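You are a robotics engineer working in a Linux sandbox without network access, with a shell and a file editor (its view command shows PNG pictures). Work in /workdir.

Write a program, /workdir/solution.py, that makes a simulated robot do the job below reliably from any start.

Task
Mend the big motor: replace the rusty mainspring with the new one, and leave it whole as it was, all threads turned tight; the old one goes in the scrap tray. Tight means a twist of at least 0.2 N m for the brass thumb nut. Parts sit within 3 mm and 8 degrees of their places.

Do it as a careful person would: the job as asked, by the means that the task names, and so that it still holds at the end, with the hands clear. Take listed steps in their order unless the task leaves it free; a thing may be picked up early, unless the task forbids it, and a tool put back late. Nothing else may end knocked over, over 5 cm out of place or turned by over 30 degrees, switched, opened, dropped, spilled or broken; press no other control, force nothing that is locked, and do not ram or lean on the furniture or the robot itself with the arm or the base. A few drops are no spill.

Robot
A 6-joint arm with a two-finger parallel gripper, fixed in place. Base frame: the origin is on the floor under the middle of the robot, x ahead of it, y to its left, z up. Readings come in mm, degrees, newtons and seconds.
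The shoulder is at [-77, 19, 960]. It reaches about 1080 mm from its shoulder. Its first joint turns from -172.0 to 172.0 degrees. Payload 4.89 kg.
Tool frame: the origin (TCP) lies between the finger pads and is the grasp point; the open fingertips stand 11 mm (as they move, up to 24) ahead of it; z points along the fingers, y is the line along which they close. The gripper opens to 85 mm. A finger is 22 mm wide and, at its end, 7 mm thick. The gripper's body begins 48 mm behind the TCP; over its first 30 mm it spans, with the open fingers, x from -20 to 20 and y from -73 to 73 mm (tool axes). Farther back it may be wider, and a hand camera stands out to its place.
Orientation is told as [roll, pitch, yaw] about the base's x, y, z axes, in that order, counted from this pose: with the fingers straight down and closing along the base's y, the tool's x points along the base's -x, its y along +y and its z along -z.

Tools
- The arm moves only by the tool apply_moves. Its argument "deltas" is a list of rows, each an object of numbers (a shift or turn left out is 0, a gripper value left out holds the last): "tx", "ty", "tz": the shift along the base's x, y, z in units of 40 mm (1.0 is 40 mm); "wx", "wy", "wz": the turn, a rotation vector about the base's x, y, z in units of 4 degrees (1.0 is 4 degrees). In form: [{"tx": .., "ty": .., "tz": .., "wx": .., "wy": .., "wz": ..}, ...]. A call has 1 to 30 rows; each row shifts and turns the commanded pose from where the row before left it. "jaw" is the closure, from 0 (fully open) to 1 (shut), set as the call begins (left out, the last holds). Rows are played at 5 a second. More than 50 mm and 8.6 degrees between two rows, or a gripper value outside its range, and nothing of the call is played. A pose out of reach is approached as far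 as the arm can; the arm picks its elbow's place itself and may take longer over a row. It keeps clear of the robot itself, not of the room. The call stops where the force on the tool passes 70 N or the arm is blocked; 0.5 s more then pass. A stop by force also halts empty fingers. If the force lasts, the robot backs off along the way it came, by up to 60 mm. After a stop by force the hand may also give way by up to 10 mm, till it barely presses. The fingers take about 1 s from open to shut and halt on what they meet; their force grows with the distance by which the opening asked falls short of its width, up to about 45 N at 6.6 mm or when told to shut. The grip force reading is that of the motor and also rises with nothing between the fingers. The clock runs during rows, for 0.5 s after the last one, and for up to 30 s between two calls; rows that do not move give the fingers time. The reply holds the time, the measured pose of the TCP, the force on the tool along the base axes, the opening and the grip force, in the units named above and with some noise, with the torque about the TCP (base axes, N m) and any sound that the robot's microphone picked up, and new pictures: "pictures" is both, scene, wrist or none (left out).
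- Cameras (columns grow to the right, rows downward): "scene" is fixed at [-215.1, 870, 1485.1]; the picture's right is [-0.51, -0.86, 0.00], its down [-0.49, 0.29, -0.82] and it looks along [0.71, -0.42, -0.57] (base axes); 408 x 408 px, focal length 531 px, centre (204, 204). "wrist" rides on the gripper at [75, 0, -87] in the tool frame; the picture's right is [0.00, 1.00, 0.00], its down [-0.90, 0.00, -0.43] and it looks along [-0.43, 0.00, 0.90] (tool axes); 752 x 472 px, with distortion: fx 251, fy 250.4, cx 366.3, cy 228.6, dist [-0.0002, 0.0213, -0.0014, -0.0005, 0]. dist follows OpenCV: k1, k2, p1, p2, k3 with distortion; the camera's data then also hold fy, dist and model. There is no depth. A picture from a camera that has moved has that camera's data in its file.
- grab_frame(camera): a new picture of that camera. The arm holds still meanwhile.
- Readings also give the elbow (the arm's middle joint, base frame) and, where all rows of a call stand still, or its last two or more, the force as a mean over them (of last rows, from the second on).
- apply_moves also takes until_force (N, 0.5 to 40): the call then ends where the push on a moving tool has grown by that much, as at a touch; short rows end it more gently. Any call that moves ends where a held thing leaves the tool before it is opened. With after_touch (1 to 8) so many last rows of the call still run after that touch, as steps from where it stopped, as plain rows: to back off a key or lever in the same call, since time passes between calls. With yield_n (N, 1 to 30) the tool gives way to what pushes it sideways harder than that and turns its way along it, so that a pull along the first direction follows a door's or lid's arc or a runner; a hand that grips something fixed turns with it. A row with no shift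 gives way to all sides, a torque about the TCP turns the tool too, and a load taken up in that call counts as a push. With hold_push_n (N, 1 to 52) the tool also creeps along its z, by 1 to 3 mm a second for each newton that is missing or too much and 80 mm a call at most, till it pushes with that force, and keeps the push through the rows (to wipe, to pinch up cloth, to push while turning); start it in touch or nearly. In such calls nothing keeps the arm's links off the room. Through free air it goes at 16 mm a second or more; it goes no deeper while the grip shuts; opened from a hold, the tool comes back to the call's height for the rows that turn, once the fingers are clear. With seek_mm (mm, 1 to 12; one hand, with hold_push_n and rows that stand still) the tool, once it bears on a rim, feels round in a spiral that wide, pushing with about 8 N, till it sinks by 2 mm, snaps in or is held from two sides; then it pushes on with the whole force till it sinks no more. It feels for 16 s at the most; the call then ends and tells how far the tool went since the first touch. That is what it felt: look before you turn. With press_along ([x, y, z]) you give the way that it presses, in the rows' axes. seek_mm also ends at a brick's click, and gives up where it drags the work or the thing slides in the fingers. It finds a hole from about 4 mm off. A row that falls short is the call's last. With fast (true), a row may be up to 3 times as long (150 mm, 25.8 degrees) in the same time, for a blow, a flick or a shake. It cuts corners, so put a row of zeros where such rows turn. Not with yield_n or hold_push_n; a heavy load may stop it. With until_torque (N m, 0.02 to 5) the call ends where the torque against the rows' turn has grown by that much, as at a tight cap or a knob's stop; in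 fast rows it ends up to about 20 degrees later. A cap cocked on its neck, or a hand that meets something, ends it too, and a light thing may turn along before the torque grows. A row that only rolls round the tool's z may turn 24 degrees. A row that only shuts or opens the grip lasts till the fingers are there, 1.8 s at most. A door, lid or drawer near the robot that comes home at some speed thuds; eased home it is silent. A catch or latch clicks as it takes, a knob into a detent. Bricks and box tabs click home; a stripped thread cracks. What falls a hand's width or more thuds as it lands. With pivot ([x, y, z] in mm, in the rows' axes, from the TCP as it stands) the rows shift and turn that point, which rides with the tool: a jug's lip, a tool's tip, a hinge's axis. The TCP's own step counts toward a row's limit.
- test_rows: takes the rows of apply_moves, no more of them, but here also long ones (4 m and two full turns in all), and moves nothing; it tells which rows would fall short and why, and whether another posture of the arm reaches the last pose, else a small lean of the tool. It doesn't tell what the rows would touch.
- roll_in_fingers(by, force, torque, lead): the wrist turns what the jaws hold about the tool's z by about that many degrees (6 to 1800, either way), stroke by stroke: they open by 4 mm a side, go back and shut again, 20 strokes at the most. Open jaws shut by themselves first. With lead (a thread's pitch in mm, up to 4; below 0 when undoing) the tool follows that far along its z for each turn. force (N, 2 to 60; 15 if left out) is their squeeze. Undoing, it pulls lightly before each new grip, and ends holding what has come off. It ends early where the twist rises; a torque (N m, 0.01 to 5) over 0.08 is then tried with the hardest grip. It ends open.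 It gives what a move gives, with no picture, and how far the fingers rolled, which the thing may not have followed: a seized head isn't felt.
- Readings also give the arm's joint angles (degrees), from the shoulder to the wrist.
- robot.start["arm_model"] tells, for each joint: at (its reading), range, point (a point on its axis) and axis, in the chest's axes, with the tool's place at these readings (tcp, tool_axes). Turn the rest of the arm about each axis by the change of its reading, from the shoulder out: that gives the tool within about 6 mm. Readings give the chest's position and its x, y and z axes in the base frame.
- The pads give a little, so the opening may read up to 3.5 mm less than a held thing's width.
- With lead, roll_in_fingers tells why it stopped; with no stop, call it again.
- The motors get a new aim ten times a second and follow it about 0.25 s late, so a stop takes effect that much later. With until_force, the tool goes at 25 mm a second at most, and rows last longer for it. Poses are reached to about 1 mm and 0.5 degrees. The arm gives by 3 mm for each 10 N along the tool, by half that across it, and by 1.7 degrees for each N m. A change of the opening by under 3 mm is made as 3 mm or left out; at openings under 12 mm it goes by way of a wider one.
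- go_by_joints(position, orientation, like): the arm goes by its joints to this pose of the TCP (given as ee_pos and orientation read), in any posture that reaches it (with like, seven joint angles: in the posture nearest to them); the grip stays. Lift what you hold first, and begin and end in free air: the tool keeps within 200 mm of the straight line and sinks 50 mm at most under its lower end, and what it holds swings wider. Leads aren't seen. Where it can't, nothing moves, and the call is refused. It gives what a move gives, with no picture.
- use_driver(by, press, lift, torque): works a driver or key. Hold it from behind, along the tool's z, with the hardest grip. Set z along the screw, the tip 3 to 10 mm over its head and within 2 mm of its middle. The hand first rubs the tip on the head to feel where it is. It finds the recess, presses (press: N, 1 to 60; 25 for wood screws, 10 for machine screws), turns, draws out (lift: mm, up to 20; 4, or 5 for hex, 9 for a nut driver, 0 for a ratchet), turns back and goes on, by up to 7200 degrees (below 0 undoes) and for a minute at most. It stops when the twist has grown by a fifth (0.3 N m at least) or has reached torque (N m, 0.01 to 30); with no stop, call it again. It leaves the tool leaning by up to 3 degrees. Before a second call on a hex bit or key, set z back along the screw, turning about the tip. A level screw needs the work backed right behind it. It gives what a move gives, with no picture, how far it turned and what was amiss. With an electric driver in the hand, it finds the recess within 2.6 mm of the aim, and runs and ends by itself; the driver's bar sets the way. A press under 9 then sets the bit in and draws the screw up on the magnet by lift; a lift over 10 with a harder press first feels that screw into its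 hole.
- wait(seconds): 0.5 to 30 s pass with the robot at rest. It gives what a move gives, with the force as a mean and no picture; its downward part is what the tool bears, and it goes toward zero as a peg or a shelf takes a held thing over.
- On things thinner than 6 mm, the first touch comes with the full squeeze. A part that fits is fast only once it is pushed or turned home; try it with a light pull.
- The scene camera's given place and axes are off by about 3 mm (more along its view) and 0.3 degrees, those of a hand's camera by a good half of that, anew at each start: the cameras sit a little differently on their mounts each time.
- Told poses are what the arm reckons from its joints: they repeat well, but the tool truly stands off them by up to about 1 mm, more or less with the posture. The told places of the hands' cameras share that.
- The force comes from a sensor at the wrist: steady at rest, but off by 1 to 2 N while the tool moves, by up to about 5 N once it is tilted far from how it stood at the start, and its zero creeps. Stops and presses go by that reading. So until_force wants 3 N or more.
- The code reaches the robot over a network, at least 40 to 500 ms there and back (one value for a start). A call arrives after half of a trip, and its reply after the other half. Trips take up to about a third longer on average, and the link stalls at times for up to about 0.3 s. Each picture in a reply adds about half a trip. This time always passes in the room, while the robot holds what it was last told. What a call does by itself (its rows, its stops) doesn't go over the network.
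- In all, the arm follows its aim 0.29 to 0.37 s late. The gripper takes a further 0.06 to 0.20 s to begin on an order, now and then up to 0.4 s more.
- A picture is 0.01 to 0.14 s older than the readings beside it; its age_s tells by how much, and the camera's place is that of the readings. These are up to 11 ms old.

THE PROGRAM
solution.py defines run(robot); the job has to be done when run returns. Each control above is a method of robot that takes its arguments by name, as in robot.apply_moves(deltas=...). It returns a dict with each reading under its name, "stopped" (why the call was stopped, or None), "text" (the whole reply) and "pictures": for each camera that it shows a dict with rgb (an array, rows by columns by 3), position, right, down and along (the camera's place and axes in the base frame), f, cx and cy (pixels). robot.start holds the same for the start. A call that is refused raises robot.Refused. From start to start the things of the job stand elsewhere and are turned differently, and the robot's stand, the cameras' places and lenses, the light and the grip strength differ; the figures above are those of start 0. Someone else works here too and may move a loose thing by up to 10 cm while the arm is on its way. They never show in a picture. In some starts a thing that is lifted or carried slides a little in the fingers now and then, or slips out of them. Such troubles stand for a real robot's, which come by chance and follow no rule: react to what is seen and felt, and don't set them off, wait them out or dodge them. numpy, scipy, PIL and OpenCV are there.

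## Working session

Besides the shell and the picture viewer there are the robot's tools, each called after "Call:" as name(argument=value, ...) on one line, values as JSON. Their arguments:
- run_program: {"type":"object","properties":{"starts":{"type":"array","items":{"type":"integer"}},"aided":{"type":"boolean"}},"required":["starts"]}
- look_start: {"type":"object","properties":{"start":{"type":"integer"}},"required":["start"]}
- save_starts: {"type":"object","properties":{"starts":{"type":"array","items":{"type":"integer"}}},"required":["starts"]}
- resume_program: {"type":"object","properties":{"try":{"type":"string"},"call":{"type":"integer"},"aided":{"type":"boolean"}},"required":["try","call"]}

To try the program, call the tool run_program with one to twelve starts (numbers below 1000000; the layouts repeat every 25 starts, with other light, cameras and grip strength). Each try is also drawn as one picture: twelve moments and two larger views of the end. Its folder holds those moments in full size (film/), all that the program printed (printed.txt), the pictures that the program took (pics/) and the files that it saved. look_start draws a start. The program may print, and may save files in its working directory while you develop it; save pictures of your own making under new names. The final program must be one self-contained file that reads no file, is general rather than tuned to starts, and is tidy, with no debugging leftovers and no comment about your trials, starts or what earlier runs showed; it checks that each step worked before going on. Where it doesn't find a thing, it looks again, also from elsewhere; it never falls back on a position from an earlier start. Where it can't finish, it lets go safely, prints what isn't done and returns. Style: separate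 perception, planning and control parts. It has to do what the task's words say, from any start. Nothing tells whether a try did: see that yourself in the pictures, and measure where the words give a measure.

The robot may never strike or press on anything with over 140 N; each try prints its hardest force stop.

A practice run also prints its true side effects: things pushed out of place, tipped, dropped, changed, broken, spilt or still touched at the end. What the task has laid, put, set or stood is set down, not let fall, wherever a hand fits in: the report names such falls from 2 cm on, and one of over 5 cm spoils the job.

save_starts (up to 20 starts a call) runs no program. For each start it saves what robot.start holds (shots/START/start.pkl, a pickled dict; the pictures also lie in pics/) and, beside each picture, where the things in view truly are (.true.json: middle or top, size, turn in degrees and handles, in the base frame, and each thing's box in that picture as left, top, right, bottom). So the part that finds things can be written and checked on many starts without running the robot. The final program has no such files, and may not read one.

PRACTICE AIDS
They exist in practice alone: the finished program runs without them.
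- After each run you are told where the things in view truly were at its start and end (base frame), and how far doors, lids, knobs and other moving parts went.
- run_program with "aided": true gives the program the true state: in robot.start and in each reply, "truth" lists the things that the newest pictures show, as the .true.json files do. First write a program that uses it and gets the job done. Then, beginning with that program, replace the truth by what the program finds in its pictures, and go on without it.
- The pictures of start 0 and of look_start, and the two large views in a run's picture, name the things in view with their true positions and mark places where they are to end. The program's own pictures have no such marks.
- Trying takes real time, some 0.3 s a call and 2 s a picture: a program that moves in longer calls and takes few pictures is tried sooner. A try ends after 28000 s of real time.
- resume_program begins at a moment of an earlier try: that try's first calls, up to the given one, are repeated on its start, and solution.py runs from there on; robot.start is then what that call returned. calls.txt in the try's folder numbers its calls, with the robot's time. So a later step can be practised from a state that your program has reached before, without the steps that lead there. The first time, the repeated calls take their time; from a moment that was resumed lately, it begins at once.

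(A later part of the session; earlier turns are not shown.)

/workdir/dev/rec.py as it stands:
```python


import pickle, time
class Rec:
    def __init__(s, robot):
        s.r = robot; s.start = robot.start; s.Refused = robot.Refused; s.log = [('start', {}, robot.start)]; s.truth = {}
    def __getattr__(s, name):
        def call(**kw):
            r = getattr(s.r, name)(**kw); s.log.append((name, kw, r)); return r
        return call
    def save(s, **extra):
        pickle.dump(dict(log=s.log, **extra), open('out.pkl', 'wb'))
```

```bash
            arm.move(overlook(guess.foot, 280), opening=85)
            arm.move(overlook(guess.foot, 170))
            view = arm.look()
            self.motor = sight_motor(view, guess)
            if self.motor:
                return view
            arm.move(overlook(guess.foot, 280))
        raise Trouble("the motor was not found")

    def calibrate(self, first_view):
        """Fix the camera's mount and the motor's place by views from all sides and one touch."""
        arm, views = self.arm, [first_view]
        front = arm_plane(self.motor.foot)[0]
        for along, yaw in ((0, front - 90), (-50, front), (50, front), (0, front + 90), (0, front + 150)):
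            pose = Pose(self.motor.point(along, 0, 115) + 12 * heading(yaw), yaw)
            arm.move(within_reach(pose))
            views.append(arm.look())
        arm.mount, self.motor = fit_mount(views, self.motor)
        rise = self.feel_top(PLATE, self.seat(PLATE), above=12.0)
        if rise is None or abs(rise) > 8:
            raise Trouble("the top plate was not felt where it was seen")
        arm.mount[:3] += rise * UP @ first_view.told_axes
        self.motor = Place(self.motor.point(up=rise), self.motor.yaw)
        base = self.look_at_base()
        self.base_error = (base.foot - self.motor.foot, base.yaw - self.motor.yaw)
        self.bench = Bench(self.motor.foot)

    def look_at_base(self):
        yaw = working_yaw(self.motor)
        for height in (140, 175):
            pose = within_reach(Pose(self.motor.point(up=height) + 40 * heading(yaw), yaw))
            base = sight_base(self.look_from(pose), self.motor)
            if base:
                return base
        raise Trouble("the motor's base was not seen")

    def track_motor(self):
        """The motor stands loose on the bench, so its place is taken anew before each part."""
        for _ in range(3):
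            base, before = self.look_at_base(), self.motor
            self.motor = Place(base.foot - self.base_error[0], base.yaw - self.base_error[1])
            if flat(self.motor.foot - before.foot) < 8:
                return

    def survey(self, point, height=260):
        view = self.look_from(overlook(at_height(point, self.level), height))
        self.bench.update(view)
        self.tray = sight_tray(view, self.motor.foot) or self.tray
        return view

    def lookouts(self):
        """Points from above which the whole bench within reach is seen."""
        return [self.motor.point(along) + out * heading(outward(self.motor.foot))
                for out in (0, -120, 140) for along in (0, 220, -220)]

    def room(self, without=None):
        """The free room on the bench, as if the given part were not there."""
        things = [(self.motor, np.add(MOTOR_SIZE, 16))] + [(self.tray, TRAY_SIZE)] * bool(self.tray)
        things += [(place, footprint(part)) for part, place in self.places.items() if part is not without]
        freed = [(self.places[without], np.add(footprint(without), 16))] if without in self.places else []
        return self.bench.clearance(things, freed)

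    def look_at(self, part, guess):
        """Look at a part from close above; gives its place, or None if it does not stand there."""
        yaw = working_yaw(self.motor)
        pose = Pose(at_height(guess.foot, self.level + TRAVEL_HEIGHT), yaw)
        view = self.look_from(pose if reachable(pose) else within_reach(replace(pose, yaw=outward(guess.foot))))
        place = sight_part(view, part, guess, 14.0)
        return plate_way_round(view, place) if place and part is PLATE else place

    def find(self, part):
        """Where a part stands on the bench: first where it was last seen, then wherever it may be."""
        last = self.places.pop(part, None)
        place = last and self.look_at(part, last)
        tried = []
        for point in [] if place else [last.foot] * bool(last) + self.lookouts():
            view = self.survey(point, 170)
            grid = Grid(at_height(point, self.level), 280, 0.8)
            taken = tried + [other.foot for other in self.places.values()]
            for _, guess in sorted(likely_places(view, part, grid), key=lambda item: -item[0])[:4]:
                if all(flat(guess.foot - foot) > 12 for foot in taken):
                    tried.append(guess.foot)
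                    place = self.look_at(part, guess if part is PLATE else replace(guess, yaw=self.motor.yaw))
                    if place:
                        break
            if place:
                break
        if not place:
            raise Trouble(f"the {part.name} was not found")
        self.places[part] = place
        return place

    def feel_top(self, part, place, above=5.0):
        """Touch a part's top beside its post; gives how much higher it is than it would be in that place."""
        arm, opening = self.arm, 9.0
        top = place.point(33.0 if part is PLATE else 0.0, 0, part.height + fingertips(opening))
        pose = Pose(top, working_yaw(self.motor))
        arm.travel(pose.at(self.level + TRAVEL_HEIGHT), self.level + TRAVEL_HEIGHT, opening)
        arm.grip(opening)
        touched = arm.feel(pose.position + above * UP - arm.position, TOUCH, 4.0)
        touched = touched or arm.feel(-2 * above * UP, TOUCH, 1.0)
        rise = arm.position[2] - top[2]
        arm.move(pose.at(self.level + TRAVEL_HEIGHT))
        return rise if touched else None

    # ---- Taking and leaving parts --------------------------------------------------------------------

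    def reach_for(self, part, grasp):
        """Bring the open fingers down around a part."""
        arm, height = self.arm, self.level + TRAVEL_HEIGHT
        arm.travel(grasp.at(height), height, part.width + FINGER_PLAY)
        arm.settle(grasp.at(height), 0.6)
        if arm.feel(grasp.position - arm.position, 2 * TOUCH, 5.0):
            raise Trouble(f"the fingers met something on the way to the {part.name}")
        arm.settle(grasp, 0.4)

    def close_on(self, part, place, grasp):
        arm = self.arm
        arm.grip(0)
        if abs(arm.opening - part.width) > 3:
            arm.grip(part.width + FINGER_PLAY)
            raise Trouble(f"the fingers did not close on the {part.name}")
        arm.hold = Hold.between(part, place, arm.position, arm.axes, grasp)

    def measure_hold(self):
        """See where the held part sits; gives how far that is from where it was thought to be."""
        arm, part = self.arm, self.arm.hold.part
        view, thought = arm.look(), arm.held_place
        seen = sight_part(view, part, thought, 6.0)
        if seen is None:
            return np.inf
        arm.hold = Hold.between(part, seen, arm.position, arm.axes, arm.hold)
        return flat(seen.foot - thought.foot)

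    def pick_up(self, part):
        """Take a part from the bench."""
        arm = self.arm
        place = self.find(part)
        grasp = choose_grasp(part, place, self.motor, self.room(without=part))
        self.reach_for(part, grasp)
        seen = sight_part(arm.look(), part, place, 6.0)
        if seen is None or flat(seen.foot - place.foot) > 3:
            raise Trouble(f"the {part.name} is no longer between the fingers")
        self.close_on(part, seen, grasp)
        self.measure_hold()
        del self.places[part]
        arm.move(grasp.shifted(12 * UP), 6.0)

    def carry_to(self, place):
        hold = self.arm.hold
        goal = hold.pose_for(place)
        self.arm.travel(goal, goal.position[2] + self.level + CARRY_HEIGHT - place.foot[2])

    def let_go(self, play=FINGER_PLAY):
        arm, part = self.arm, self.arm.hold.part
        arm.hold = None
        arm.grip(part.width + play)
        arm.move(arm.pose.shifted(25 * UP), 8.0)

    def park(self):
        """Stand the held part on a free spot of the bench."""
        arm, part = self.arm, self.arm.hold.part
        for _ in range(4):
            spot = choose_spot(part, self.motor, self.room())
            self.carry_to(Place(spot.point(up=45), spot.yaw))
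            touched = arm.feel(-37 * UP, TOUCH, 4.0) or arm.feel(-18 * UP, TOUCH, 1.0)
            if touched and arm.held_place.foot[2] < self.level + 10:
                self.places[part] = Place(at_height(arm.held_place.foot, self.level), spot.yaw)
                return self.let_go()
            self.bench.bare &= ~self.bench.covered(spot, 25.0)
        raise Trouble(f"the {part.name} could not be set down")

    def recover(self):
        """After a trouble: put down what is still held, and come away with open fingers."""
        arm = self.arm
        if arm.hold and arm.opening > arm.hold.part.width - 5:
            try:
                return self.park()
            except Dropped:
                pass
        if arm.hold:
            self.places[arm.hold.part] = Place(at_height(arm.held_place.foot, self.level), self.motor.yaw)
            arm.hold = None
        arm.move(within_reach(arm.pose.at(max(arm.position[2], self.level + TRAVEL_HEIGHT))), 15.0)

    def persist(self, step, part):
        for _ in range(ATTEMPTS):
            try:
                return step(part)
            except Trouble as trouble:
                print(f"{trouble}; trying again")
                self.recover()
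        raise Trouble(f"the {part.name} could not be dealt with")

    # ---- Stripping the motor -------------------------------------------------------------------------

    def unscrew(self, nut, grasp):
        arm = self.arm
        for _ in range(8):
            if "come off" in arm.roll(-1080, lead=-THREAD_PITCH, force=30, torque=0.6):
                foot = arm.position - (grasp.position - self.seat(nut).foot)
                arm.hold = Hold.between(nut, Place(foot, self.motor.yaw), arm.position, arm.axes, grasp)
                arm.hold = replace(arm.hold, twist=grasp.yaw - self.motor.yaw)
                return
            arm.move(grasp.at(min(arm.position[2], grasp.position[2] + THREAD_LENGTH)))
        raise Trouble(f"the {nut.name} does not come off")

    def lift_off(self, part):
        """Take a part off the motor, straight up along its post."""
        arm = self.arm
        self.track_motor()
        grasp = grasp_pose(part, self.seat(part), working_yaw(self.motor))
        self.reach_for(part, grasp)
        if part in NUTS:
            self.unscrew(part, grasp)
        else:
            self.close_on(part, self.seat(part), grasp)
        clear = self.level + CARRY_HEIGHT - arm.held_place.foot[2]
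        if arm.feel(clear * UP, 30.0 if part is KNOB else 12.0, 3.0):
            arm.hold = None
            arm.grip(part.width + FINGER_PLAY)
            raise Trouble(f"the {part.name} sticks")

    def take_off(self, part):
        if part not in self.places:
            self.lift_off(part)
            self.park()
        self.find(part)

    def scrap(self, part):
        arm = self.arm
        if part in self.places:
            self.pick_up(part)
        else:
            self.lift_off(part)
        self.tray = self.find_tray()
        goal = choose_scrap_pose(arm.hold, self.tray)
        arm.travel(goal.shifted(40 * UP), arm.position[2])
        touched = arm.feel(-32 * UP, TOUCH, 4.0) or arm.feel(-18 * UP, TOUCH, 1.0)
        if not touched or arm.position[2] > goal.position[2] + 10:
            raise Trouble("the scrap tray's floor was not felt")
        self.places[part] = Place(at_height(arm.held_place.foot, self.level + TRAY_FLOOR), self.motor.yaw)
        self.let_go(play=9.0)
        self.tray = self.find_tray()
        place = sight_part(arm.look(), part, self.places[part], 14.0)
        if place is None or flat(place.foot - self.tray.foot) > 32:
            raise Trouble(f"the {part.name} is not in the scrap tray")

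    def find_tray(self):
        last_row = 215 if self.arm.hold else FINGER_ROW
        views = [(self.tray.foot, 150), (self.tray.foot, 260)] if self.tray else []
        for point, height in views + [(point, 260) for point in self.lookouts()]:
            view = self.look_from(overlook(point - 25 * heading(outward(point)) * 0, height))
            tray = sight_tray(view, at_height(point, self.level), last_row)
            if tray:
                return tray
        raise Trouble("the scrap tray was not found")

    # ---- Building it up again ------------------------------------------------------------------------

    def thread_onto_post(self, rest):
        """Lower the held part onto its post until its foot rests no higher than the given height."""
        arm, part = self.arm, self.arm.hold.part
        seat, stops = self.seat(part), [self.level + entry + 3 for entry in part.entries]
        for along, across, twist in search_pattern(part):
            place = Place(seat.point(along, across), seat.yaw + twist)
            for start, end in zip(stops, stops[1:] + [seat.foot[2] - 4]):
                arm.settle(arm.hold.pose_for(replace(place, foot=at_height(place.foot, start))))
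                touched = arm.feel((end - arm.held_place.foot[2]) * UP, TOUCH + 1, 2.0)
                if touched:
                    break
            height = arm.held_place.foot[2]
            if not touched:
                break
            if height < self.level + rest:
                return
            stops = [height + 2.5]
            arm.move(arm.pose.shifted(2.5 * UP))
        raise Trouble(f"the {part.name} does not go onto its post")

    def screw_down(self, nut):
        arm = self.arm
        arm.hold = None
        grasp = grasp_pose(nut, self.seat(nut), working_yaw(self.motor))
        for _ in range(8):
            if "twist" in arm.roll(1080, lead=THREAD_PITCH, force=30, torque=0.3):
                break
            arm.move(grasp.at(max(arm.position[2], grasp.position[2])))
        arm.move(grasp)
        arm.settle(grasp)
        self.tighten(nut)

    def tighten(self, nut):
        """Turn the nut on in small steps with the hardest grip until the wrist feels the twist."""
        arm = self.arm
        zero = np.mean([arm.twist() for _ in range(3)])
        arm.grip(0)
        twists = [0.0]
        while len(twists) < 40 and np.sum(np.array(twists) > TIGHT_AIM) < 2:
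            twists.append(arm.twist(-2.0) - zero)
        arm.twist(0.6)
        arm.grip(nut.width + FINGER_PLAY)
        if np.sort(twists)[-2] < TIGHT_ENOUGH:
            raise Trouble(f"the {nut.name} is not tight")

    def press_home(self):
        arm = self.arm
        arm.play([row()] * 2)
        zero = arm.force[2]
        arm.feel(-16 * UP, SNAP_PUSH, 1.0)
        arm.unload(zero)

    def put_on(self, part):
        arm = self.arm
        self.track_motor()
        self.pick_up(part)
        if arm.hold.lean or (part is PLATE and abs(wrap(arm.hold.twist + self.motor.yaw - working_yaw(self.motor))) > 90
                             and not reachable(arm.hold.pose_for(self.seat(part)))):
            self.park()
            self.pick_up(part)
        seat = self.seat(part)
        if not reachable(arm.hold.pose_for(seat)) or part.width > 50 and part is not PLATE:
            arm.hold = replace(arm.hold, twist=working_yaw(self.motor) - seat.yaw)
        self.carry_to(replace(seat, foot=at_height(seat.foot, self.level + CARRY_HEIGHT)))
        if self.measure_hold() > 0.7:
            raise Trouble(f"the {part.name} has slid in the fingers")
        self.thread_onto_post(part.seat + (THREAD_LENGTH + 1.3 if part in NUTS else 4.5 if part is KNOB else 1.5))
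        if part in NUTS:
            self.screw_down(part)
        else:
            if part is KNOB:
                self.press_home()
            self.let_go()
        rise = self.feel_top(part, seat)
        if rise is None or abs(rise) > 1.5:
            raise Trouble(f"the {part.name} is not down in its place")

    # ---- The whole of it -----------------------------------------------------------------------------

    def prepare(self, _):
        self.calibrate(self.find_motor())
        for point in self.lookouts()[:3][::-1]:
            self.survey(point)
        self.find(NEW_SPRING)

    def steps(self):
        stack = (KNOB, *NUTS, PLATE, RATCHET, WHEEL)
        return ([("find the motor and the new mainspring", self.prepare, NEW_SPRING)]
                + [(f"take off the {part.name}", self.take_off, part) for part in stack]
                + [("put the rusty mainspring in the scrap tray", self.scrap, OLD_SPRING)]
                + [(f"put on the {part.name}", self.put_on, part) for part in (NEW_SPRING, *stack[::-1])])

    def withdraw(self):
        self.recover()
        self.arm.move(overlook(self.motor.foot, 260), opening=85)


def run(robot):
    job = Job(robot)
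    steps = job.steps()
    try:
        while steps:
            _, step, part = steps[0]
            job.persist(step, part)
            steps.pop(0)
        print("The motor is mended.")
    except (Trouble, robot.Refused) as trouble:
        print(f"Stopped: {trouble}. Not done: " + "; ".join(name for name, _, _ in steps) + ".")
    job.withdraw()
E
python3 - <<'E'
s=open('/workdir/src/d_arm.py').read()
s=s.replace('''    def roll(self''','''    def twist(self, by=0.0):
        """Turn about the vertical; gives the moment against a clockwise turn."""
        self.play([row(rotation=(0, 0, by / 2))] * 2)
        return self.reply["moment"][2]

    def roll(self''')
open('/workdir/src/d_arm.py','w').write(s)
E
cat > dev/trace.py <<'E'

import sys, traceback
_LOG = []; _REC = [None]
def _f(x):
    if isinstance(x, Place): return '(%.1f %.1f %.1f y%.2f)' % (*x.foot, wrap(x.yaw))
    if isinstance(x, Pose): return '[%.1f %.1f %.1f y%.1f l%.0f]' % (*x.position, wrap(x.yaw), x.lean)
    if isinstance(x, Part): return x.name
    if isinstance(x, (float, np.floating)): return '%.2f' % x
    if isinstance(x, np.ndarray): return str(x.round(1).tolist())
    if isinstance(x, (tuple, list)): return '(' + ' '.join(map(_f, x)) + ')'
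    if isinstance(x, (Job, Arm, View, Hold)) or callable(x): return ''
    return str(x)
def _say(*a):
    r = _REC[0]; _LOG.append('%4d %5.0fs ' % (len(r.log) - 1, r.log[-1][2].get('t', 0)) + ' '.join(map(str, a)))
def _wrap(owner, name, enter=False, after=None):
    fn = owner[name] if isinstance(owner, dict) else getattr(owner, name)
    def w(*a, **k):
        if enter: _say('>', name, _f(a))
        r = fn(*a, **k)
        if after: after(r, *a, **k)
        elif not enter: _say(' ', name, _f(a), '->', _f(r))
        return r
    if isinstance(owner, dict): owner[name] = w
    else: setattr(owner, name, w)
_SIGHTS = []
_TRUE = {'winding knob': 'black winding knob', 'first thumb nut': 'brass thumb nut', 'second thumb nut': 'brass thumb nut', 'top plate': 'green top plate', 'train wheel': 'brass train wheel'}
def _truth(part, foot):
    t = [x for x in _REC[0].log[-1][2].get('truth', []) if x['name'] == _TRUE.get(part.name, part.name) and 'centre' in x]
    if not t: return ''
    x = min(t, key=lambda x: flat(np.array(x['centre']) - foot))
    return 'TRUE d=%s tilt %s yaw %s' % (_f(np.array(x['centre']) - foot - UP * part.height / 2), x['tilt'], x['yaw'])
def _sight(r, view, part, guess, search):
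    p, s = match(view, part.edges, r or guess, 1.5 if r else search, cell=0.25 if r or part is not PLATE else .6)
    _SIGHTS.append((len(_REC[0].log) - 1, part.name, guess.foot, guess.yaw, search, r and r.foot, s))
    _say('   sight', part.name, 'score %.2f' % s, 'moved ' + _f(r.foot - guess.foot) + ' yaw %.2f' % wrap(r.yaw - guess.yaw) if r else 'NONE', _truth(part, (r or guess).foot))
for n in ('take_off', 'scrap', 'put_on', 'park', 'recover', 'find', 'screw_down'):
    if hasattr(Job, n): _wrap(Job, n, True)
for n in ('feel_top', 'measure_hold'): _wrap(Job, n)
for n in ('sight_motor', 'fit_mount', 'sight_tray', 'choose_spot', 'choose_grasp', 'choose_scrap_pose'): _wrap(globals(), n)
_wrap(globals(), 'sight_part', after=_sight)
_wrap(Job, 'track_motor', after=lambda r, j: _say('  motor', _f(j.motor)))
_wrap(Arm, 'feel', after=lambda r, a, *x, **k: (r or a.hold) and _say('    feel', _f(x), r, _f(a.position), 'foot ' + _f(a.held_place) if a.hold else '', 'w', a.opening))
_wrap(Arm, 'roll', after=lambda r, a, *x, **k: _say('    roll', a.reply.get('fingers rolled'), r, _f(a.position), a.reply['orientation'], a.opening))
_TW = []
_wrap(Arm, 'twist', after=lambda r, a, *x: _TW.append(r))
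_wrap(Job, 'tighten', after=lambda r, j, n: (_say('    twists', _TW[:]), _TW.clear()))
_play = Arm.play
def _play2(self, *a, **k):
    try: return _play(self, *a, **k)
    finally:
        for l in self.reply['text'].split('\n'):
            if l.startswith(('heard', 'out of reach')) or (l.startswith('stopped') and 'as was asked' not in l): _say('    !', l[:130])
Arm.play = _play2
_run = run
_print = print
def print(*a): _say('PRINT', *a); _print(*a)
_JOBS = []
_wrap(Job, '__init__', after=lambda r, j, *a: _JOBS.append(j))
def run(robot):
    rec = _REC[0] = Rec(robot)
    try: _run(rec)
    except Exception: print(traceback.format_exc())
    open('trace.txt', 'w').write('\n'.join(_LOG) + '\n')
    j = _JOBS[-1]
    rec.save(sights=_SIGHTS, mount=j.arm.mount, foot=j.motor and j.motor.foot, yaw=j.motor and j.motor.yaw)
E
./build.sh trace; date
```

```text
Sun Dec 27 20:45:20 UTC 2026
```

Call:
run_program(starts=[0], aided=true)

```text
start 0: the program ran to its end; ended at 65 s after 29 calls; force stops 0; side effects: none; picture: runs/014_start0/film.png
truly, at the start (base frame, mm): new mainspring middle [653.0, 514.0, 769.0], turned -103.0 degrees; green top plate middle [576.0, 689.0, 812.0], turned -45.0 degrees; brass thumb nut middle [531.0, 734.0, 824.0], turned -45.0 degrees; brass thumb nut middle [621.0, 645.0, 824.0], turned -45.0 degrees; black winding knob middle [559.0, 706.0, 832.0], turned -45.0 degrees; rusty mainspring middle [559.0, 706.0, 785.0], turned -45.0 degrees; scrap tray top [785.0, 474.0, 764.0], turned -45.0 degrees
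truly, at the end (base frame, mm): new mainspring middle [653.0, 514.0, 769.0], turned -103.0 degrees; brass train wheel middle [585.0, 681.0, 795.0], turned -45.0 degrees; green top plate middle [576.0, 689.0, 812.0], turned -45.0 degrees; brass thumb nut middle [531.0, 734.0, 824.0], turned -45.0 degrees; brass thumb nut middle [621.0, 645.0, 824.0], turned -45.0 degrees; black winding knob middle [559.0, 706.0, 832.0], turned -45.0 degrees; rusty mainspring middle [559.0, 706.0, 785.0], turned -45.0 degrees; scrap tray top [785.0, 474.0, 764.0], turned -45.0 degrees; big clockwork motor middle [576.0, 689.0, 798.0], turned -45.0 degrees; tachometer spindle middle [756.0, 830.0, 770.0], turned to -0.0 degrees (shut 0.0, open 360.0); hand tachometer middle [799.0, 763.0, 772.0], turned 123.0 degrees; broken mainspring middle [820.0, 639.0, 764.0], turned -45.0 degrees; scrap tray middle [785.0, 474.0, 772.0], turned -45.0 degrees; cork work board middle [605.0, 979.0, 764.0], turned -44.0 degrees; black lead plug middle [824.0, 909.0, 767.0], turned -45.0 degrees
truly, parts that move: tachometer spindle turns from 0 (shut) to 360 (open) degrees: -0 at the start, -0 to -0 on the way, -0 at the end; tachometer pointer turns from 0 (shut) to 270 (open) degrees: 0 at the start, 0 to 0 on the way, 0 at the end; zero button slides from 0 (shut) to 3 (open) mm: -0 at the start, -0 to -0 on the way, -0 at the end; kitchen scale tare button slides from 0 (shut) to 2 (open) mm: -0 at the start, -0 to -0 on the way, -0 at the end
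Traceback (most recent call last):
  File "solution.py", line 1281, in run
    try: _run(rec)
         ~~~~^^^^^
  File "solution.py", line 1203, in run
    job.persist(step, part)
    ~~~~~~~~~~~^^^^^^^^^^^^
  File "solution.py", line 1028, in persist
    return step(part)
  File "solution.py", line 1183, in prepare
    self.find(NEW_SPRING)
    ~~~~~~~~~^^^^^^^^^^^^
  File "solution.py", line 1239, in w
    r = fn(*a, **k)
  File "solution.py", line 915, in find
    for point in [] if place else [last.foot] * bool(last) + self.lookouts():
                                   ^^^^^^^^^
AttributeError: 'NoneType' object has no attribute 'foot'
```

```bash
cd /workdir && wc -l src/*.py dev/*.py && cat build.sh
```

```text
  134 src/a_parts.py
  303 src/b_see.py
  219 src/c_plan.py
  130 src/d_arm.py
  422 src/e_job.py
   12 dev/rec.py
   25 dev/survey.py
   65 dev/trace.py
 1310 total
#!/bin/bash
cd /workdir; cat src/[a-e]_*.py > solution.py
if [ -n "$1" ]; then cat dev/rec.py >> solution.py; for f in "$@"; do cat dev/$f.py >> solution.py; done; fi
python3 -m py_compile solution.py
```

```bash
cd /workdir && cat src/a_parts.py src/b_see.py
```

```text
"""Mend the big clockwork motor: strip it, swap the mainspring, and build it up again.

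Lengths are in mm and angles in degrees. The file has five parts: the things of the job, perception,
planning, control, and the job itself. The motor's own frame lies on the bench under its middle, with
its first axis along the top plate, pointing away from the winding knob.
"""
from dataclasses import dataclass, replace

import cv2
import numpy as np
from scipy import ndimage
from scipy.optimize import least_squares
from scipy.signal import fftconvolve
from scipy.spatial.transform import Rotation

UP = np.array([0.0, 0.0, 1.0])


class Trouble(Exception):
    """A step did not work out."""


class Dropped(Trouble):
    """The fingers lost what they held."""


def heading(yaw):
    return np.array([np.cos(np.radians(yaw)), np.sin(np.radians(yaw)), 0.0])


def bearing(vector):
    return float(np.degrees(np.arctan2(vector[1], vector[0])))


def wrap(angle, period=360.0):
    return (angle + period / 2) % period - period / 2


def flat(vector):
    return float(np.hypot(vector[0], vector[1]))


def at_height(point, z):
    return np.array([point[0], point[1], z], float)


def turn(axis, angle):
    return Rotation.from_euler(axis, angle, degrees=True).as_matrix()


@dataclass(frozen=True, eq=False)
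class Place:
    """Where an upright thing stands: the middle of its foot, and its turn about the vertical."""
    foot: np.ndarray
    yaw: float = 0.0

    def point(self, along=0.0, across=0.0, up=0.0):
        return self.foot + along * heading(self.yaw) + across * heading(self.yaw + 90) + up * UP


# ======================================================================================================
# The things of the job
# ======================================================================================================

@dataclass(frozen=True, eq=False)
class Edge:
    """A level edge of a thing: its height over the foot, and points on it with their outward normals."""
    height: float
    points: np.ndarray
    normals: np.ndarray
    weight: float = 1.0
    blur: float = 0.0
    near_side: bool = False


def circles(height, radius, centres=((0.0, 0.0),), **details):
    angles = np.linspace(0, 2 * np.pi, int(24 * radius) + 24, endpoint=False)
    ring = np.column_stack([np.cos(angles), np.sin(angles)])
    points = np.concatenate([np.asarray(centre) + radius * ring for centre in centres])
    return Edge(height, points, np.tile(ring, (len(centres), 1)), **details)


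def rectangle(height, length, width, corner=0.0, **details):
    points, normals = [], []
    for normal, reach, half in (((1, 0), length, width), ((-1, 0), length, width),
                                ((0, 1), width, length), ((0, -1), width, length)):
        steps = np.arange(corner - half / 2, half / 2 - corner, 0.25)
        points.append(np.multiply(normal, reach / 2) + np.outer(steps, normal[::-1]))
        normals.append(np.tile(normal, (len(steps), 1)))
    return Edge(height, np.concatenate(points), np.concatenate(normals).astype(float), **details)


@dataclass(frozen=True, eq=False)
class Part:
    """A part that comes off the motor. Heights are counted from its own foot unless they say otherwise."""
    name: str
    edges: tuple
    colour: str
    radius: float        # of the room that it takes on the bench
    height: float
    width: float         # between the fingers
    tips: float          # height of the fingertips in the grasp
    along: float         # its place in the motor's frame ...
    seat: float          # ... the height of its foot there, over the bench ...
    entries: tuple       # ... and the heights at which its foot is when it meets the tip of a post
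    least_score: float = 0.3


ARBOR, PIN, STUD = -24.0, 12.5, 63.5
MOTOR_SIZE, MOTOR_HEIGHT = (170.0, 104.0), 81.0
PLATE_SIZE, PLATE_TOP = (152.0, 50.8), 58.0
PLATE_HOLES = np.array([[(i - 5.5) * 12.7, (j - 1.5) * 12.7] for i in range(12) for j in range(4)])
HOLE = (circles(0.0, 2.05),)
BASE = (rectangle(9.0, *MOTOR_SIZE, corner=6.0),)
PLATE_KEY = (circles(11.8, 3.2, [(ARBOR, 0)]), circles(11.8, 2.8, [(PIN, 0)]))
TRAY_SIZE, TRAY_FLOOR, TRAY_HEIGHT = (115.0, 100.0), 4.0, 24.0
TRAY = (rectangle(TRAY_HEIGHT - 0.5, *TRAY_SIZE, corner=12.0, blur=0.5),)

NUT_EDGES = (circles(12.8, 12.2, blur=0.5), circles(12.8, 3.1))
KNOB = Part("winding knob", (circles(17.7, 14.3), circles(0.0, 14.8, weight=0.5, blur=0.5, near_side=True)),
            "black", 15.0, 19.0, 30.0, 3.0, ARBOR, 62.0, (76.0,))
NUTS = tuple(Part(name, NUT_EDGES, "brass", 12.5, 13.0, 24.8, 2.0, along, 58.0, (67.0,))
             for name, along in (("first thumb nut", -STUD), ("second thumb nut", STUD)))
PLATE = Part("top plate", (circles(11.8, 2.05, PLATE_HOLES), rectangle(12.0, *PLATE_SIZE, corner=2.0, weight=0.5)),
             "green", 80.0, 12.0, 50.7, 1.5, 0.0, 46.0, (66.0, 57.0))
RATCHET = Part("ratchet wheel", (circles(19.7, 7.7), circles(19.7, 3.3)),
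               "steel", 14.0, 19.7, 16.0, 8.0, ARBOR, 33.7, (76.0,))
WHEEL = Part("train wheel", (circles(37.3, 6.8, weight=0.5), circles(37.3, 2.85), circles(22.7, 20.9, blur=0.7)),
             "brass", 21.5, 37.5, 13.9, 24.5, PIN, 15.7, (62.0,))
OLD_SPRING = Part("rusty mainspring", (circles(18.0, 25.6), circles(18.0, 5.2), circles(18.0, 3.1)),
                  "rust", 30.0, 18.0, 52.0, 5.0, ARBOR, 15.7, (76.0,))
NEW_SPRING = replace(OLD_SPRING, name="new mainspring", colour="blue",
                     edges=(circles(18.0, 24.6), circles(18.0, 5.5), circles(18.0, 3.0)))


# ======================================================================================================
# Perception
# ======================================================================================================

FINGER_ROW = 262    # above this row the hand camera's picture is free of the fingers


class View:
    """A picture with its camera. The mount is the camera's true shift and turn from its told place."""

    def __init__(self, picture, mount=(0, 0, 0, 0, 0, 0)):
        self.rgb = picture["rgb"]
        self.told_origin = np.asarray(picture["position"], float)
        self.told_axes = np.column_stack([picture["right"], picture["down"], picture["along"]])
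        self.focal = np.array([picture["f"], picture.get("fy", picture["f"])])
        self.centre = np.array([picture["cx"], picture["cy"]])
        self.distortion = np.asarray(picture.get("dist", np.zeros(5)), float)
        self.remount(mount)

    def remount(self, mount):
        self.origin = self.told_origin + self.told_axes @ mount[:3]
        self.axes = self.told_axes @ Rotation.from_rotvec(mount[3:6], degrees=True).as_matrix()

    def project(self, points):
        local = (np.asarray(points, float) - self.origin) @ self.axes
        depth = np.maximum(local[..., 2], 1.0)
        x, y = local[..., 0] / depth, local[..., 1] / depth
        k1, k2, p1, p2, k3 = self.distortion
        r2 = np.minimum(x * x + y * y, 9.0)
        gain = 1 + r2 * (k1 + r2 * (k2 + r2 * k3))
        bent = np.stack([x * gain + 2 * p1 * x * y + p2 * (r2 + 2 * x * x),
                         y * gain + 2 * p2 * x * y + p1 * (r2 + 2 * y * y)], -1)
        return bent * self.focal + self.centre

    def pixel_size(self, point):
        return float((point - self.origin) @ self.axes[:, 2] / self.focal[0])

    def plan_view(self, grid, last_row=None):
        """The picture laid onto a level grid, and the cells that it shows above the given row."""
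        pixels = self.project(grid.points()).astype(np.float32)
        rows, columns = self.rgb.shape[:2]
        shown = ((pixels >= 1) & (pixels <= (columns - 2, (last_row or rows) - 2))).all(-1)
        image = cv2.remap(self.rgb, pixels[..., 0], pixels[..., 1], cv2.INTER_CUBIC,
                          borderMode=cv2.BORDER_REPLICATE)
        return image.astype(np.float32), shown


@dataclass(frozen=True, eq=False)
class Grid:
    """Square cells on a level plane; half counts the cells from the middle to each side."""
    middle: np.ndarray
    half: int
    cell: float

    def point(self, column, row):
        column, row = np.broadcast_arrays(column, row)
        return self.middle + self.cell * np.stack([column - self.half, row - self.half, 0 * row], -1)

    def points(self):
        cells = np.arange(2 * self.half + 1)
        return self.point(cells[None, :], cells[:, None])

    def cells(self, points):
        return (np.asarray(points)[..., :2] - self.middle[:2]) / self.cell + self.half


# ---- Edges -------------------------------------------------------------------------------------------

def edge_directions(image, sigma):
    """Each cell's edge normal as a complex number of twice its angle, near unit size on a clear edge."""
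    smooth = cv2.GaussianBlur(np.sqrt(image + 4), (0, 0), sigma)
    slope = (cv2.Sobel(smooth, cv2.CV_32F, 1, 0) + 1j * cv2.Sobel(smooth, cv2.CV_32F, 0, 1)) * (sigma / 8)
    doubled = (slope * slope).sum(-1)
    size = np.abs(doubled)
    return doubled / ((size + 0.03) ** 0.75 * (size + 1.0) ** 0.25)


def edge_template(edge, yaw, to_camera, grid):
    rotation = turn("z", yaw)[:2, :2]
    points, normals = edge.points @ rotation.T, edge.normals @ rotation.T
    if edge.near_side:
        facing = normals @ to_camera[:2] >= 0.3 * flat(to_camera)
        points, normals = points[facing], normals[facing]
    template = np.zeros((2 * grid.half + 1, 2 * grid.half + 1), np.complex64)
    values = (normals[:, 0] - 1j * normals[:, 1]) ** 2 / len(points)
    corner, share = np.divmod(points / grid.cell + grid.half, 1.0)
    for step in ((0, 0), (0, 1), (1, 0), (1, 1)):
        columns, rows = (corner + step).astype(int).T
        np.add.at(template, (rows, columns), values * np.where(step, share, 1 - share).prod(1))
    return template[::-1, ::-1]


def edge_scorer(view, edges, grid, last_row=None):
    """A function of the yaw that tells how well the edges fit (0 to 1) with the foot in each cell."""
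    layers = []
    for edge in edges:
        layer = Grid(grid.middle + edge.height * UP, int(np.hypot(*edge.points.T).max() / grid.cell) + 4, grid.cell)
        image, shown = view.plan_view(replace(layer, half=layer.half + grid.half), last_row)
        sigma = np.hypot(0.7 * max(view.pixel_size(layer.middle), grid.cell), edge.blur) / grid.cell
        layers.append((edge, layer, edge_directions(image, sigma) * shown))

    def scores(yaw):
        fits = [fftconvolve(directions, edge_template(edge, yaw, view.origin - layer.middle, layer), "valid").real
                for edge, layer, directions in layers]
        return np.average(fits, axis=0, weights=[edge.weight for edge in edges])

    return scores


def vertex(before, at, after):
    """Where the parabola through three evenly spaced values peaks, from the middle one."""
    bend = before - 2 * at + after
    return float(np.clip(0.5 * (before - after) / bend, -1, 1)) if bend < 0 else 0.0


def summit(scores, grid):
    row, column = np.unravel_index(np.argmax(scores), scores.shape)
    if not (0 < row < 2 * grid.half and 0 < column < 2 * grid.half):
        return grid.point(column, row), 0.0
    point = grid.point(column + vertex(*scores[row, column - 1:column + 2]),
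                       row + vertex(*scores[row - 1:row + 2, column]))
    return point, float(scores[row, column])


def match(view, edges, place, search, cell=0.25, swing=0.0, last_row=None):
    """The place near the given one at which the edges fit best, and how well they do."""
    grid = Grid(place.foot, int(search / cell) + 1, cell)
    scorer = edge_scorer(view, edges, grid, last_row)
    step = 1.2 * cell
    yaws = place.yaw + step * np.arange(-np.ceil(swing / step), np.ceil(swing / step) + 1)
    fits = [summit(scorer(yaw), grid) for yaw in yaws]
    scores = [score for _, score in fits]
    best = int(np.argmax(scores))
    if not 0 < best < len(yaws) - 1:
        return Place(fits[best][0], yaws[best]), scores[best]
    yaw = yaws[best] + step * vertex(*scores[best - 1:best + 2])
    foot, score = summit(scorer(yaw), grid)
    return Place(foot, yaw), score


# ---- Colours -----------------------------------------------------------------------------------------

def tint(image, sigma=0.8):
    """Red and blue against green, and the brightness, all as logarithms."""
    red, green, blue = np.moveaxis(np.log(np.maximum(cv2.GaussianBlur(image, (0, 0), sigma), 0) + 6), -1, 0)
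    return np.stack([red - green, blue - green, green], -1)


def tint_around(view, point, inner, outer):
    """The middling tint in a level ring around a point."""
    grid = Grid(point, 24, outer / 24)
    distance = np.linalg.norm(grid.points() - point, axis=-1)
    return np.median(tint(view.plan_view(grid)[0])[(distance >= inner) & (distance <= outer)], axis=0)


def disc(diameter):
    return cv2.getStructuringElement(cv2.MORPH_ELLIPSE, (int(diameter) | 1,) * 2)


def patches(view, colour, grid, size, last_row=None):
    """Green or red patches that are about as large as the given box, the best fitting first."""
    image, shown = view.plan_view(grid, last_row)
    red, blue, _ = np.moveaxis(tint(image), -1, 0)
    mask = (red < -0.1) & (blue < 0.03) if colour == "green" else (red > 0.45) & (blue > -0.3)
    mask = cv2.morphologyEx((mask & shown).astype(np.uint8), cv2.MORPH_OPEN, disc(3))
    mask = cv2.morphologyEx(mask, cv2.MORPH_CLOSE, disc(12 / grid.cell))
    found = []
    for outline in cv2.findContours(mask, cv2.RETR_EXTERNAL, cv2.CHAIN_APPROX_SIMPLE)[0]:
        middle, sides, angle = cv2.minAreaRect(outline)
        misfit = np.abs(np.log((np.sort(sides)[::-1] + 1) * grid.cell / size)).sum()
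        if misfit < 1.0:
            found.append((misfit, Place(grid.point(*middle), angle + (90 if sides[1] > sides[0] else 0))))
    return [place for _, place in sorted(found, key=lambda item: item[0])]


def has_colour(view, part, place):
    """Whether the top of a part in that place would show the right colour."""
    red, blue, light = tint_around(view, place.point(up=part.height), 4, min(part.width / 2 - 1, 22))
    if part.colour == "black":
        return light < tint_around(view, place.foot, 25, 45)[2] - 0.3 and blue > -0.25
    if part.colour == "blue":
        return blue > red
    if part.colour == "rust":
        return red > blue + 0.15
    return True


# ---- The bench ---------------------------------------------------------------------------------------

def bare_bench(view, grid):
    """The cells in which the picture shows nothing but the bench, and the cells that it shows at all."""
    image, shown = view.plan_view(grid, FINGER_ROW)
    tints = tint(cv2.morphologyEx(image, cv2.MORPH_CLOSE, disc(7 / grid.cell)), 1.0)
    near = shown & (np.linalg.norm(grid.points()[..., :2] - view.origin[:2], axis=-1) < 260)
    bright = near & (tints[..., 2] >= np.median(tints[near][:, 2]))
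    red, blue, light = np.moveaxis(tints - np.median(tints[bright], axis=0), -1, 0)
    bare = (red / 0.18) ** 2 + (blue / 0.24) ** 2 + (np.minimum(light, 0) / 0.7) ** 2 < 1
    return cv2.morphologyEx((bare & shown).astype(np.uint8), cv2.MORPH_CLOSE, disc(3)) > 0, shown


def sight_tray(view, around, last_row=FINGER_ROW):
    """The scrap tray's place, if the picture shows it."""
    for patch in patches(view, "red", Grid(around + TRAY_HEIGHT * UP, 250, 2.0), TRAY_SIZE, last_row):
        fits = [match(view, TRAY, Place(at_height(patch.foot, around[2]), patch.yaw + quarter), 16.0,
                      cell=1.0, swing=6.0, last_row=last_row) for quarter in (0, 90)]
        tray, score = max(fits, key=lambda fit: fit[1])
        if score > 0.25:
            return tray
    return None


# ---- Loose parts -------------------------------------------------------------------------------------

def sight_part(view, part, guess, search):
    """The part's place, if it is seen upright within the given distance of the guess."""
    if part is PLATE:
        guess, _ = match(view, part.edges, guess, search, cell=0.6, swing=5.0)
        place, score = match(view, part.edges, guess, 1.5, cell=0.25, swing=0.9)
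    else:
        place, score = match(view, part.edges, guess, search)
    return place if score > part.least_score and has_colour(view, part, place) else None


def plate_way_round(view, place):
    """The top plate's place, turned end for end if its holes for the arbor and the pin say so."""
    ends = [place, Place(place.foot, place.yaw + 180)]
    return max(ends, key=lambda end: match(view, PLATE_KEY, end, 0.8)[1])


def likely_places(view, part, grid):
    """Where in a wide view the part may stand, with a score for each place."""
    if part is PLATE:
        found = patches(view, "green", replace(grid, middle=grid.middle + part.height * UP), PLATE_SIZE)
        return [(1.0, Place(patch.foot - part.height * UP, patch.yaw)) for patch in found]
    scores = edge_scorer(view, part.edges, grid, FINGER_ROW)(0.0)
    peaks = (scores == ndimage.maximum_filter(scores, int(20 / grid.cell))) & (scores > 0.6 * part.least_score)
    found = [(scores[row, column], Place(grid.point(column, row))) for row, column in np.argwhere(peaks)]
    return [(score, place) for score, place in found if has_colour(view, part, place)]


# ---- The motor and the camera's mount ----------------------------------------------------------------

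def sight_motor(view, guess):
    """The whole motor's place from one view above it, if its top plate is seen near the guess."""
    top = Place(guess.point(up=PLATE_TOP), guess.yaw)
    for patch in patches(view, "green", Grid(top.foot, 160, 1.0), PLATE_SIZE) + [top]:
        start = Place(patch.foot - PLATE.height * UP, patch.yaw)
        plate, score = match(view, PLATE.edges, start, 22.0, cell=0.7, swing=10.0)
        if score > 0.25:
            ends = [Place(plate.foot - PLATE.seat * UP, plate.yaw + half_turn) for half_turn in (0, 180)]
            knobs = [match(view, KNOB.edges, Place(end.point(ARBOR, 0, KNOB.seat)), 4.0)[1] for end in ends]
            return ends[int(np.argmax(knobs))]
    return None


def sight_base(view, guess):
    """The place of the motor's base from a view straight above it, whatever parts are on it."""
    for search, swing in ((5.0, 2.0), (110.0, 30.0)):
        rough, _ = match(view, BASE, guess, search, cell=0.6 + search / 100, swing=swing)
        place, score = match(view, BASE, rough, 1.5, cell=0.25, swing=0.9)
        if score > 0.35:
            return place
    return None


def fit_mount(views, motor):
    """The hand camera's mount and the motor's place that best explain the top plate's holes.

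    Upright views cannot tell the camera's height on the hand from the bench's, so it is left as told.
    """
    holes = [hole for hole in PLATE_HOLES
             if np.hypot(abs(hole[0]) - STUD, hole[1]) > 15 and np.hypot(hole[0] - ARBOR, hole[1]) > 18]
    along_hand = UP @ views[0].told_axes

    def hole_points(state):
        place = Place(state[6:9], state[9])
        return np.array([place.point(*hole, PLATE_TOP - 0.2) for hole in holes])

    def misses(state, seen):
        points = hole_points(state)
        for view in views:
            view.remount(state)
        return np.concatenate([view.project(points[found]) - pixels for view, (found, pixels) in zip(views, seen)])

    def costs(state, seen, scale):
        miss = misses(state, seen)
        tempered = miss / (1 + (miss ** 2).sum(1, keepdims=True) / scale ** 2) ** 0.4
        return np.r_[tempered.ravel(), state[:3] / 5, state[3:6] / 0.2, 10 * state[:3] @ along_hand]

    state = np.r_[np.zeros(6), motor.foot, motor.yaw]
    for search in (5.0, 2.0, 1.2):
        seen = []
        for view in views:
            view.remount(state)
            fits = [match(view, HOLE, Place(point), search, cell=0.2) for point in hole_points(state)]
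            found = [i for i, (_, score) in enumerate(fits) if score > 0.3]
            seen.append((found, view.project(np.reshape([fits[i][0].foot for i in found], (-1, 3)))))
        state = least_squares(costs, state, args=(seen, 0.4 * search)).x
    if np.sum(np.hypot(*misses(state, seen).T) < 0.7) < 10 * len(views):
        raise Trouble("the top plate's holes were not seen clearly")
    return state[:6], Place(state[6:9], state[9])
```

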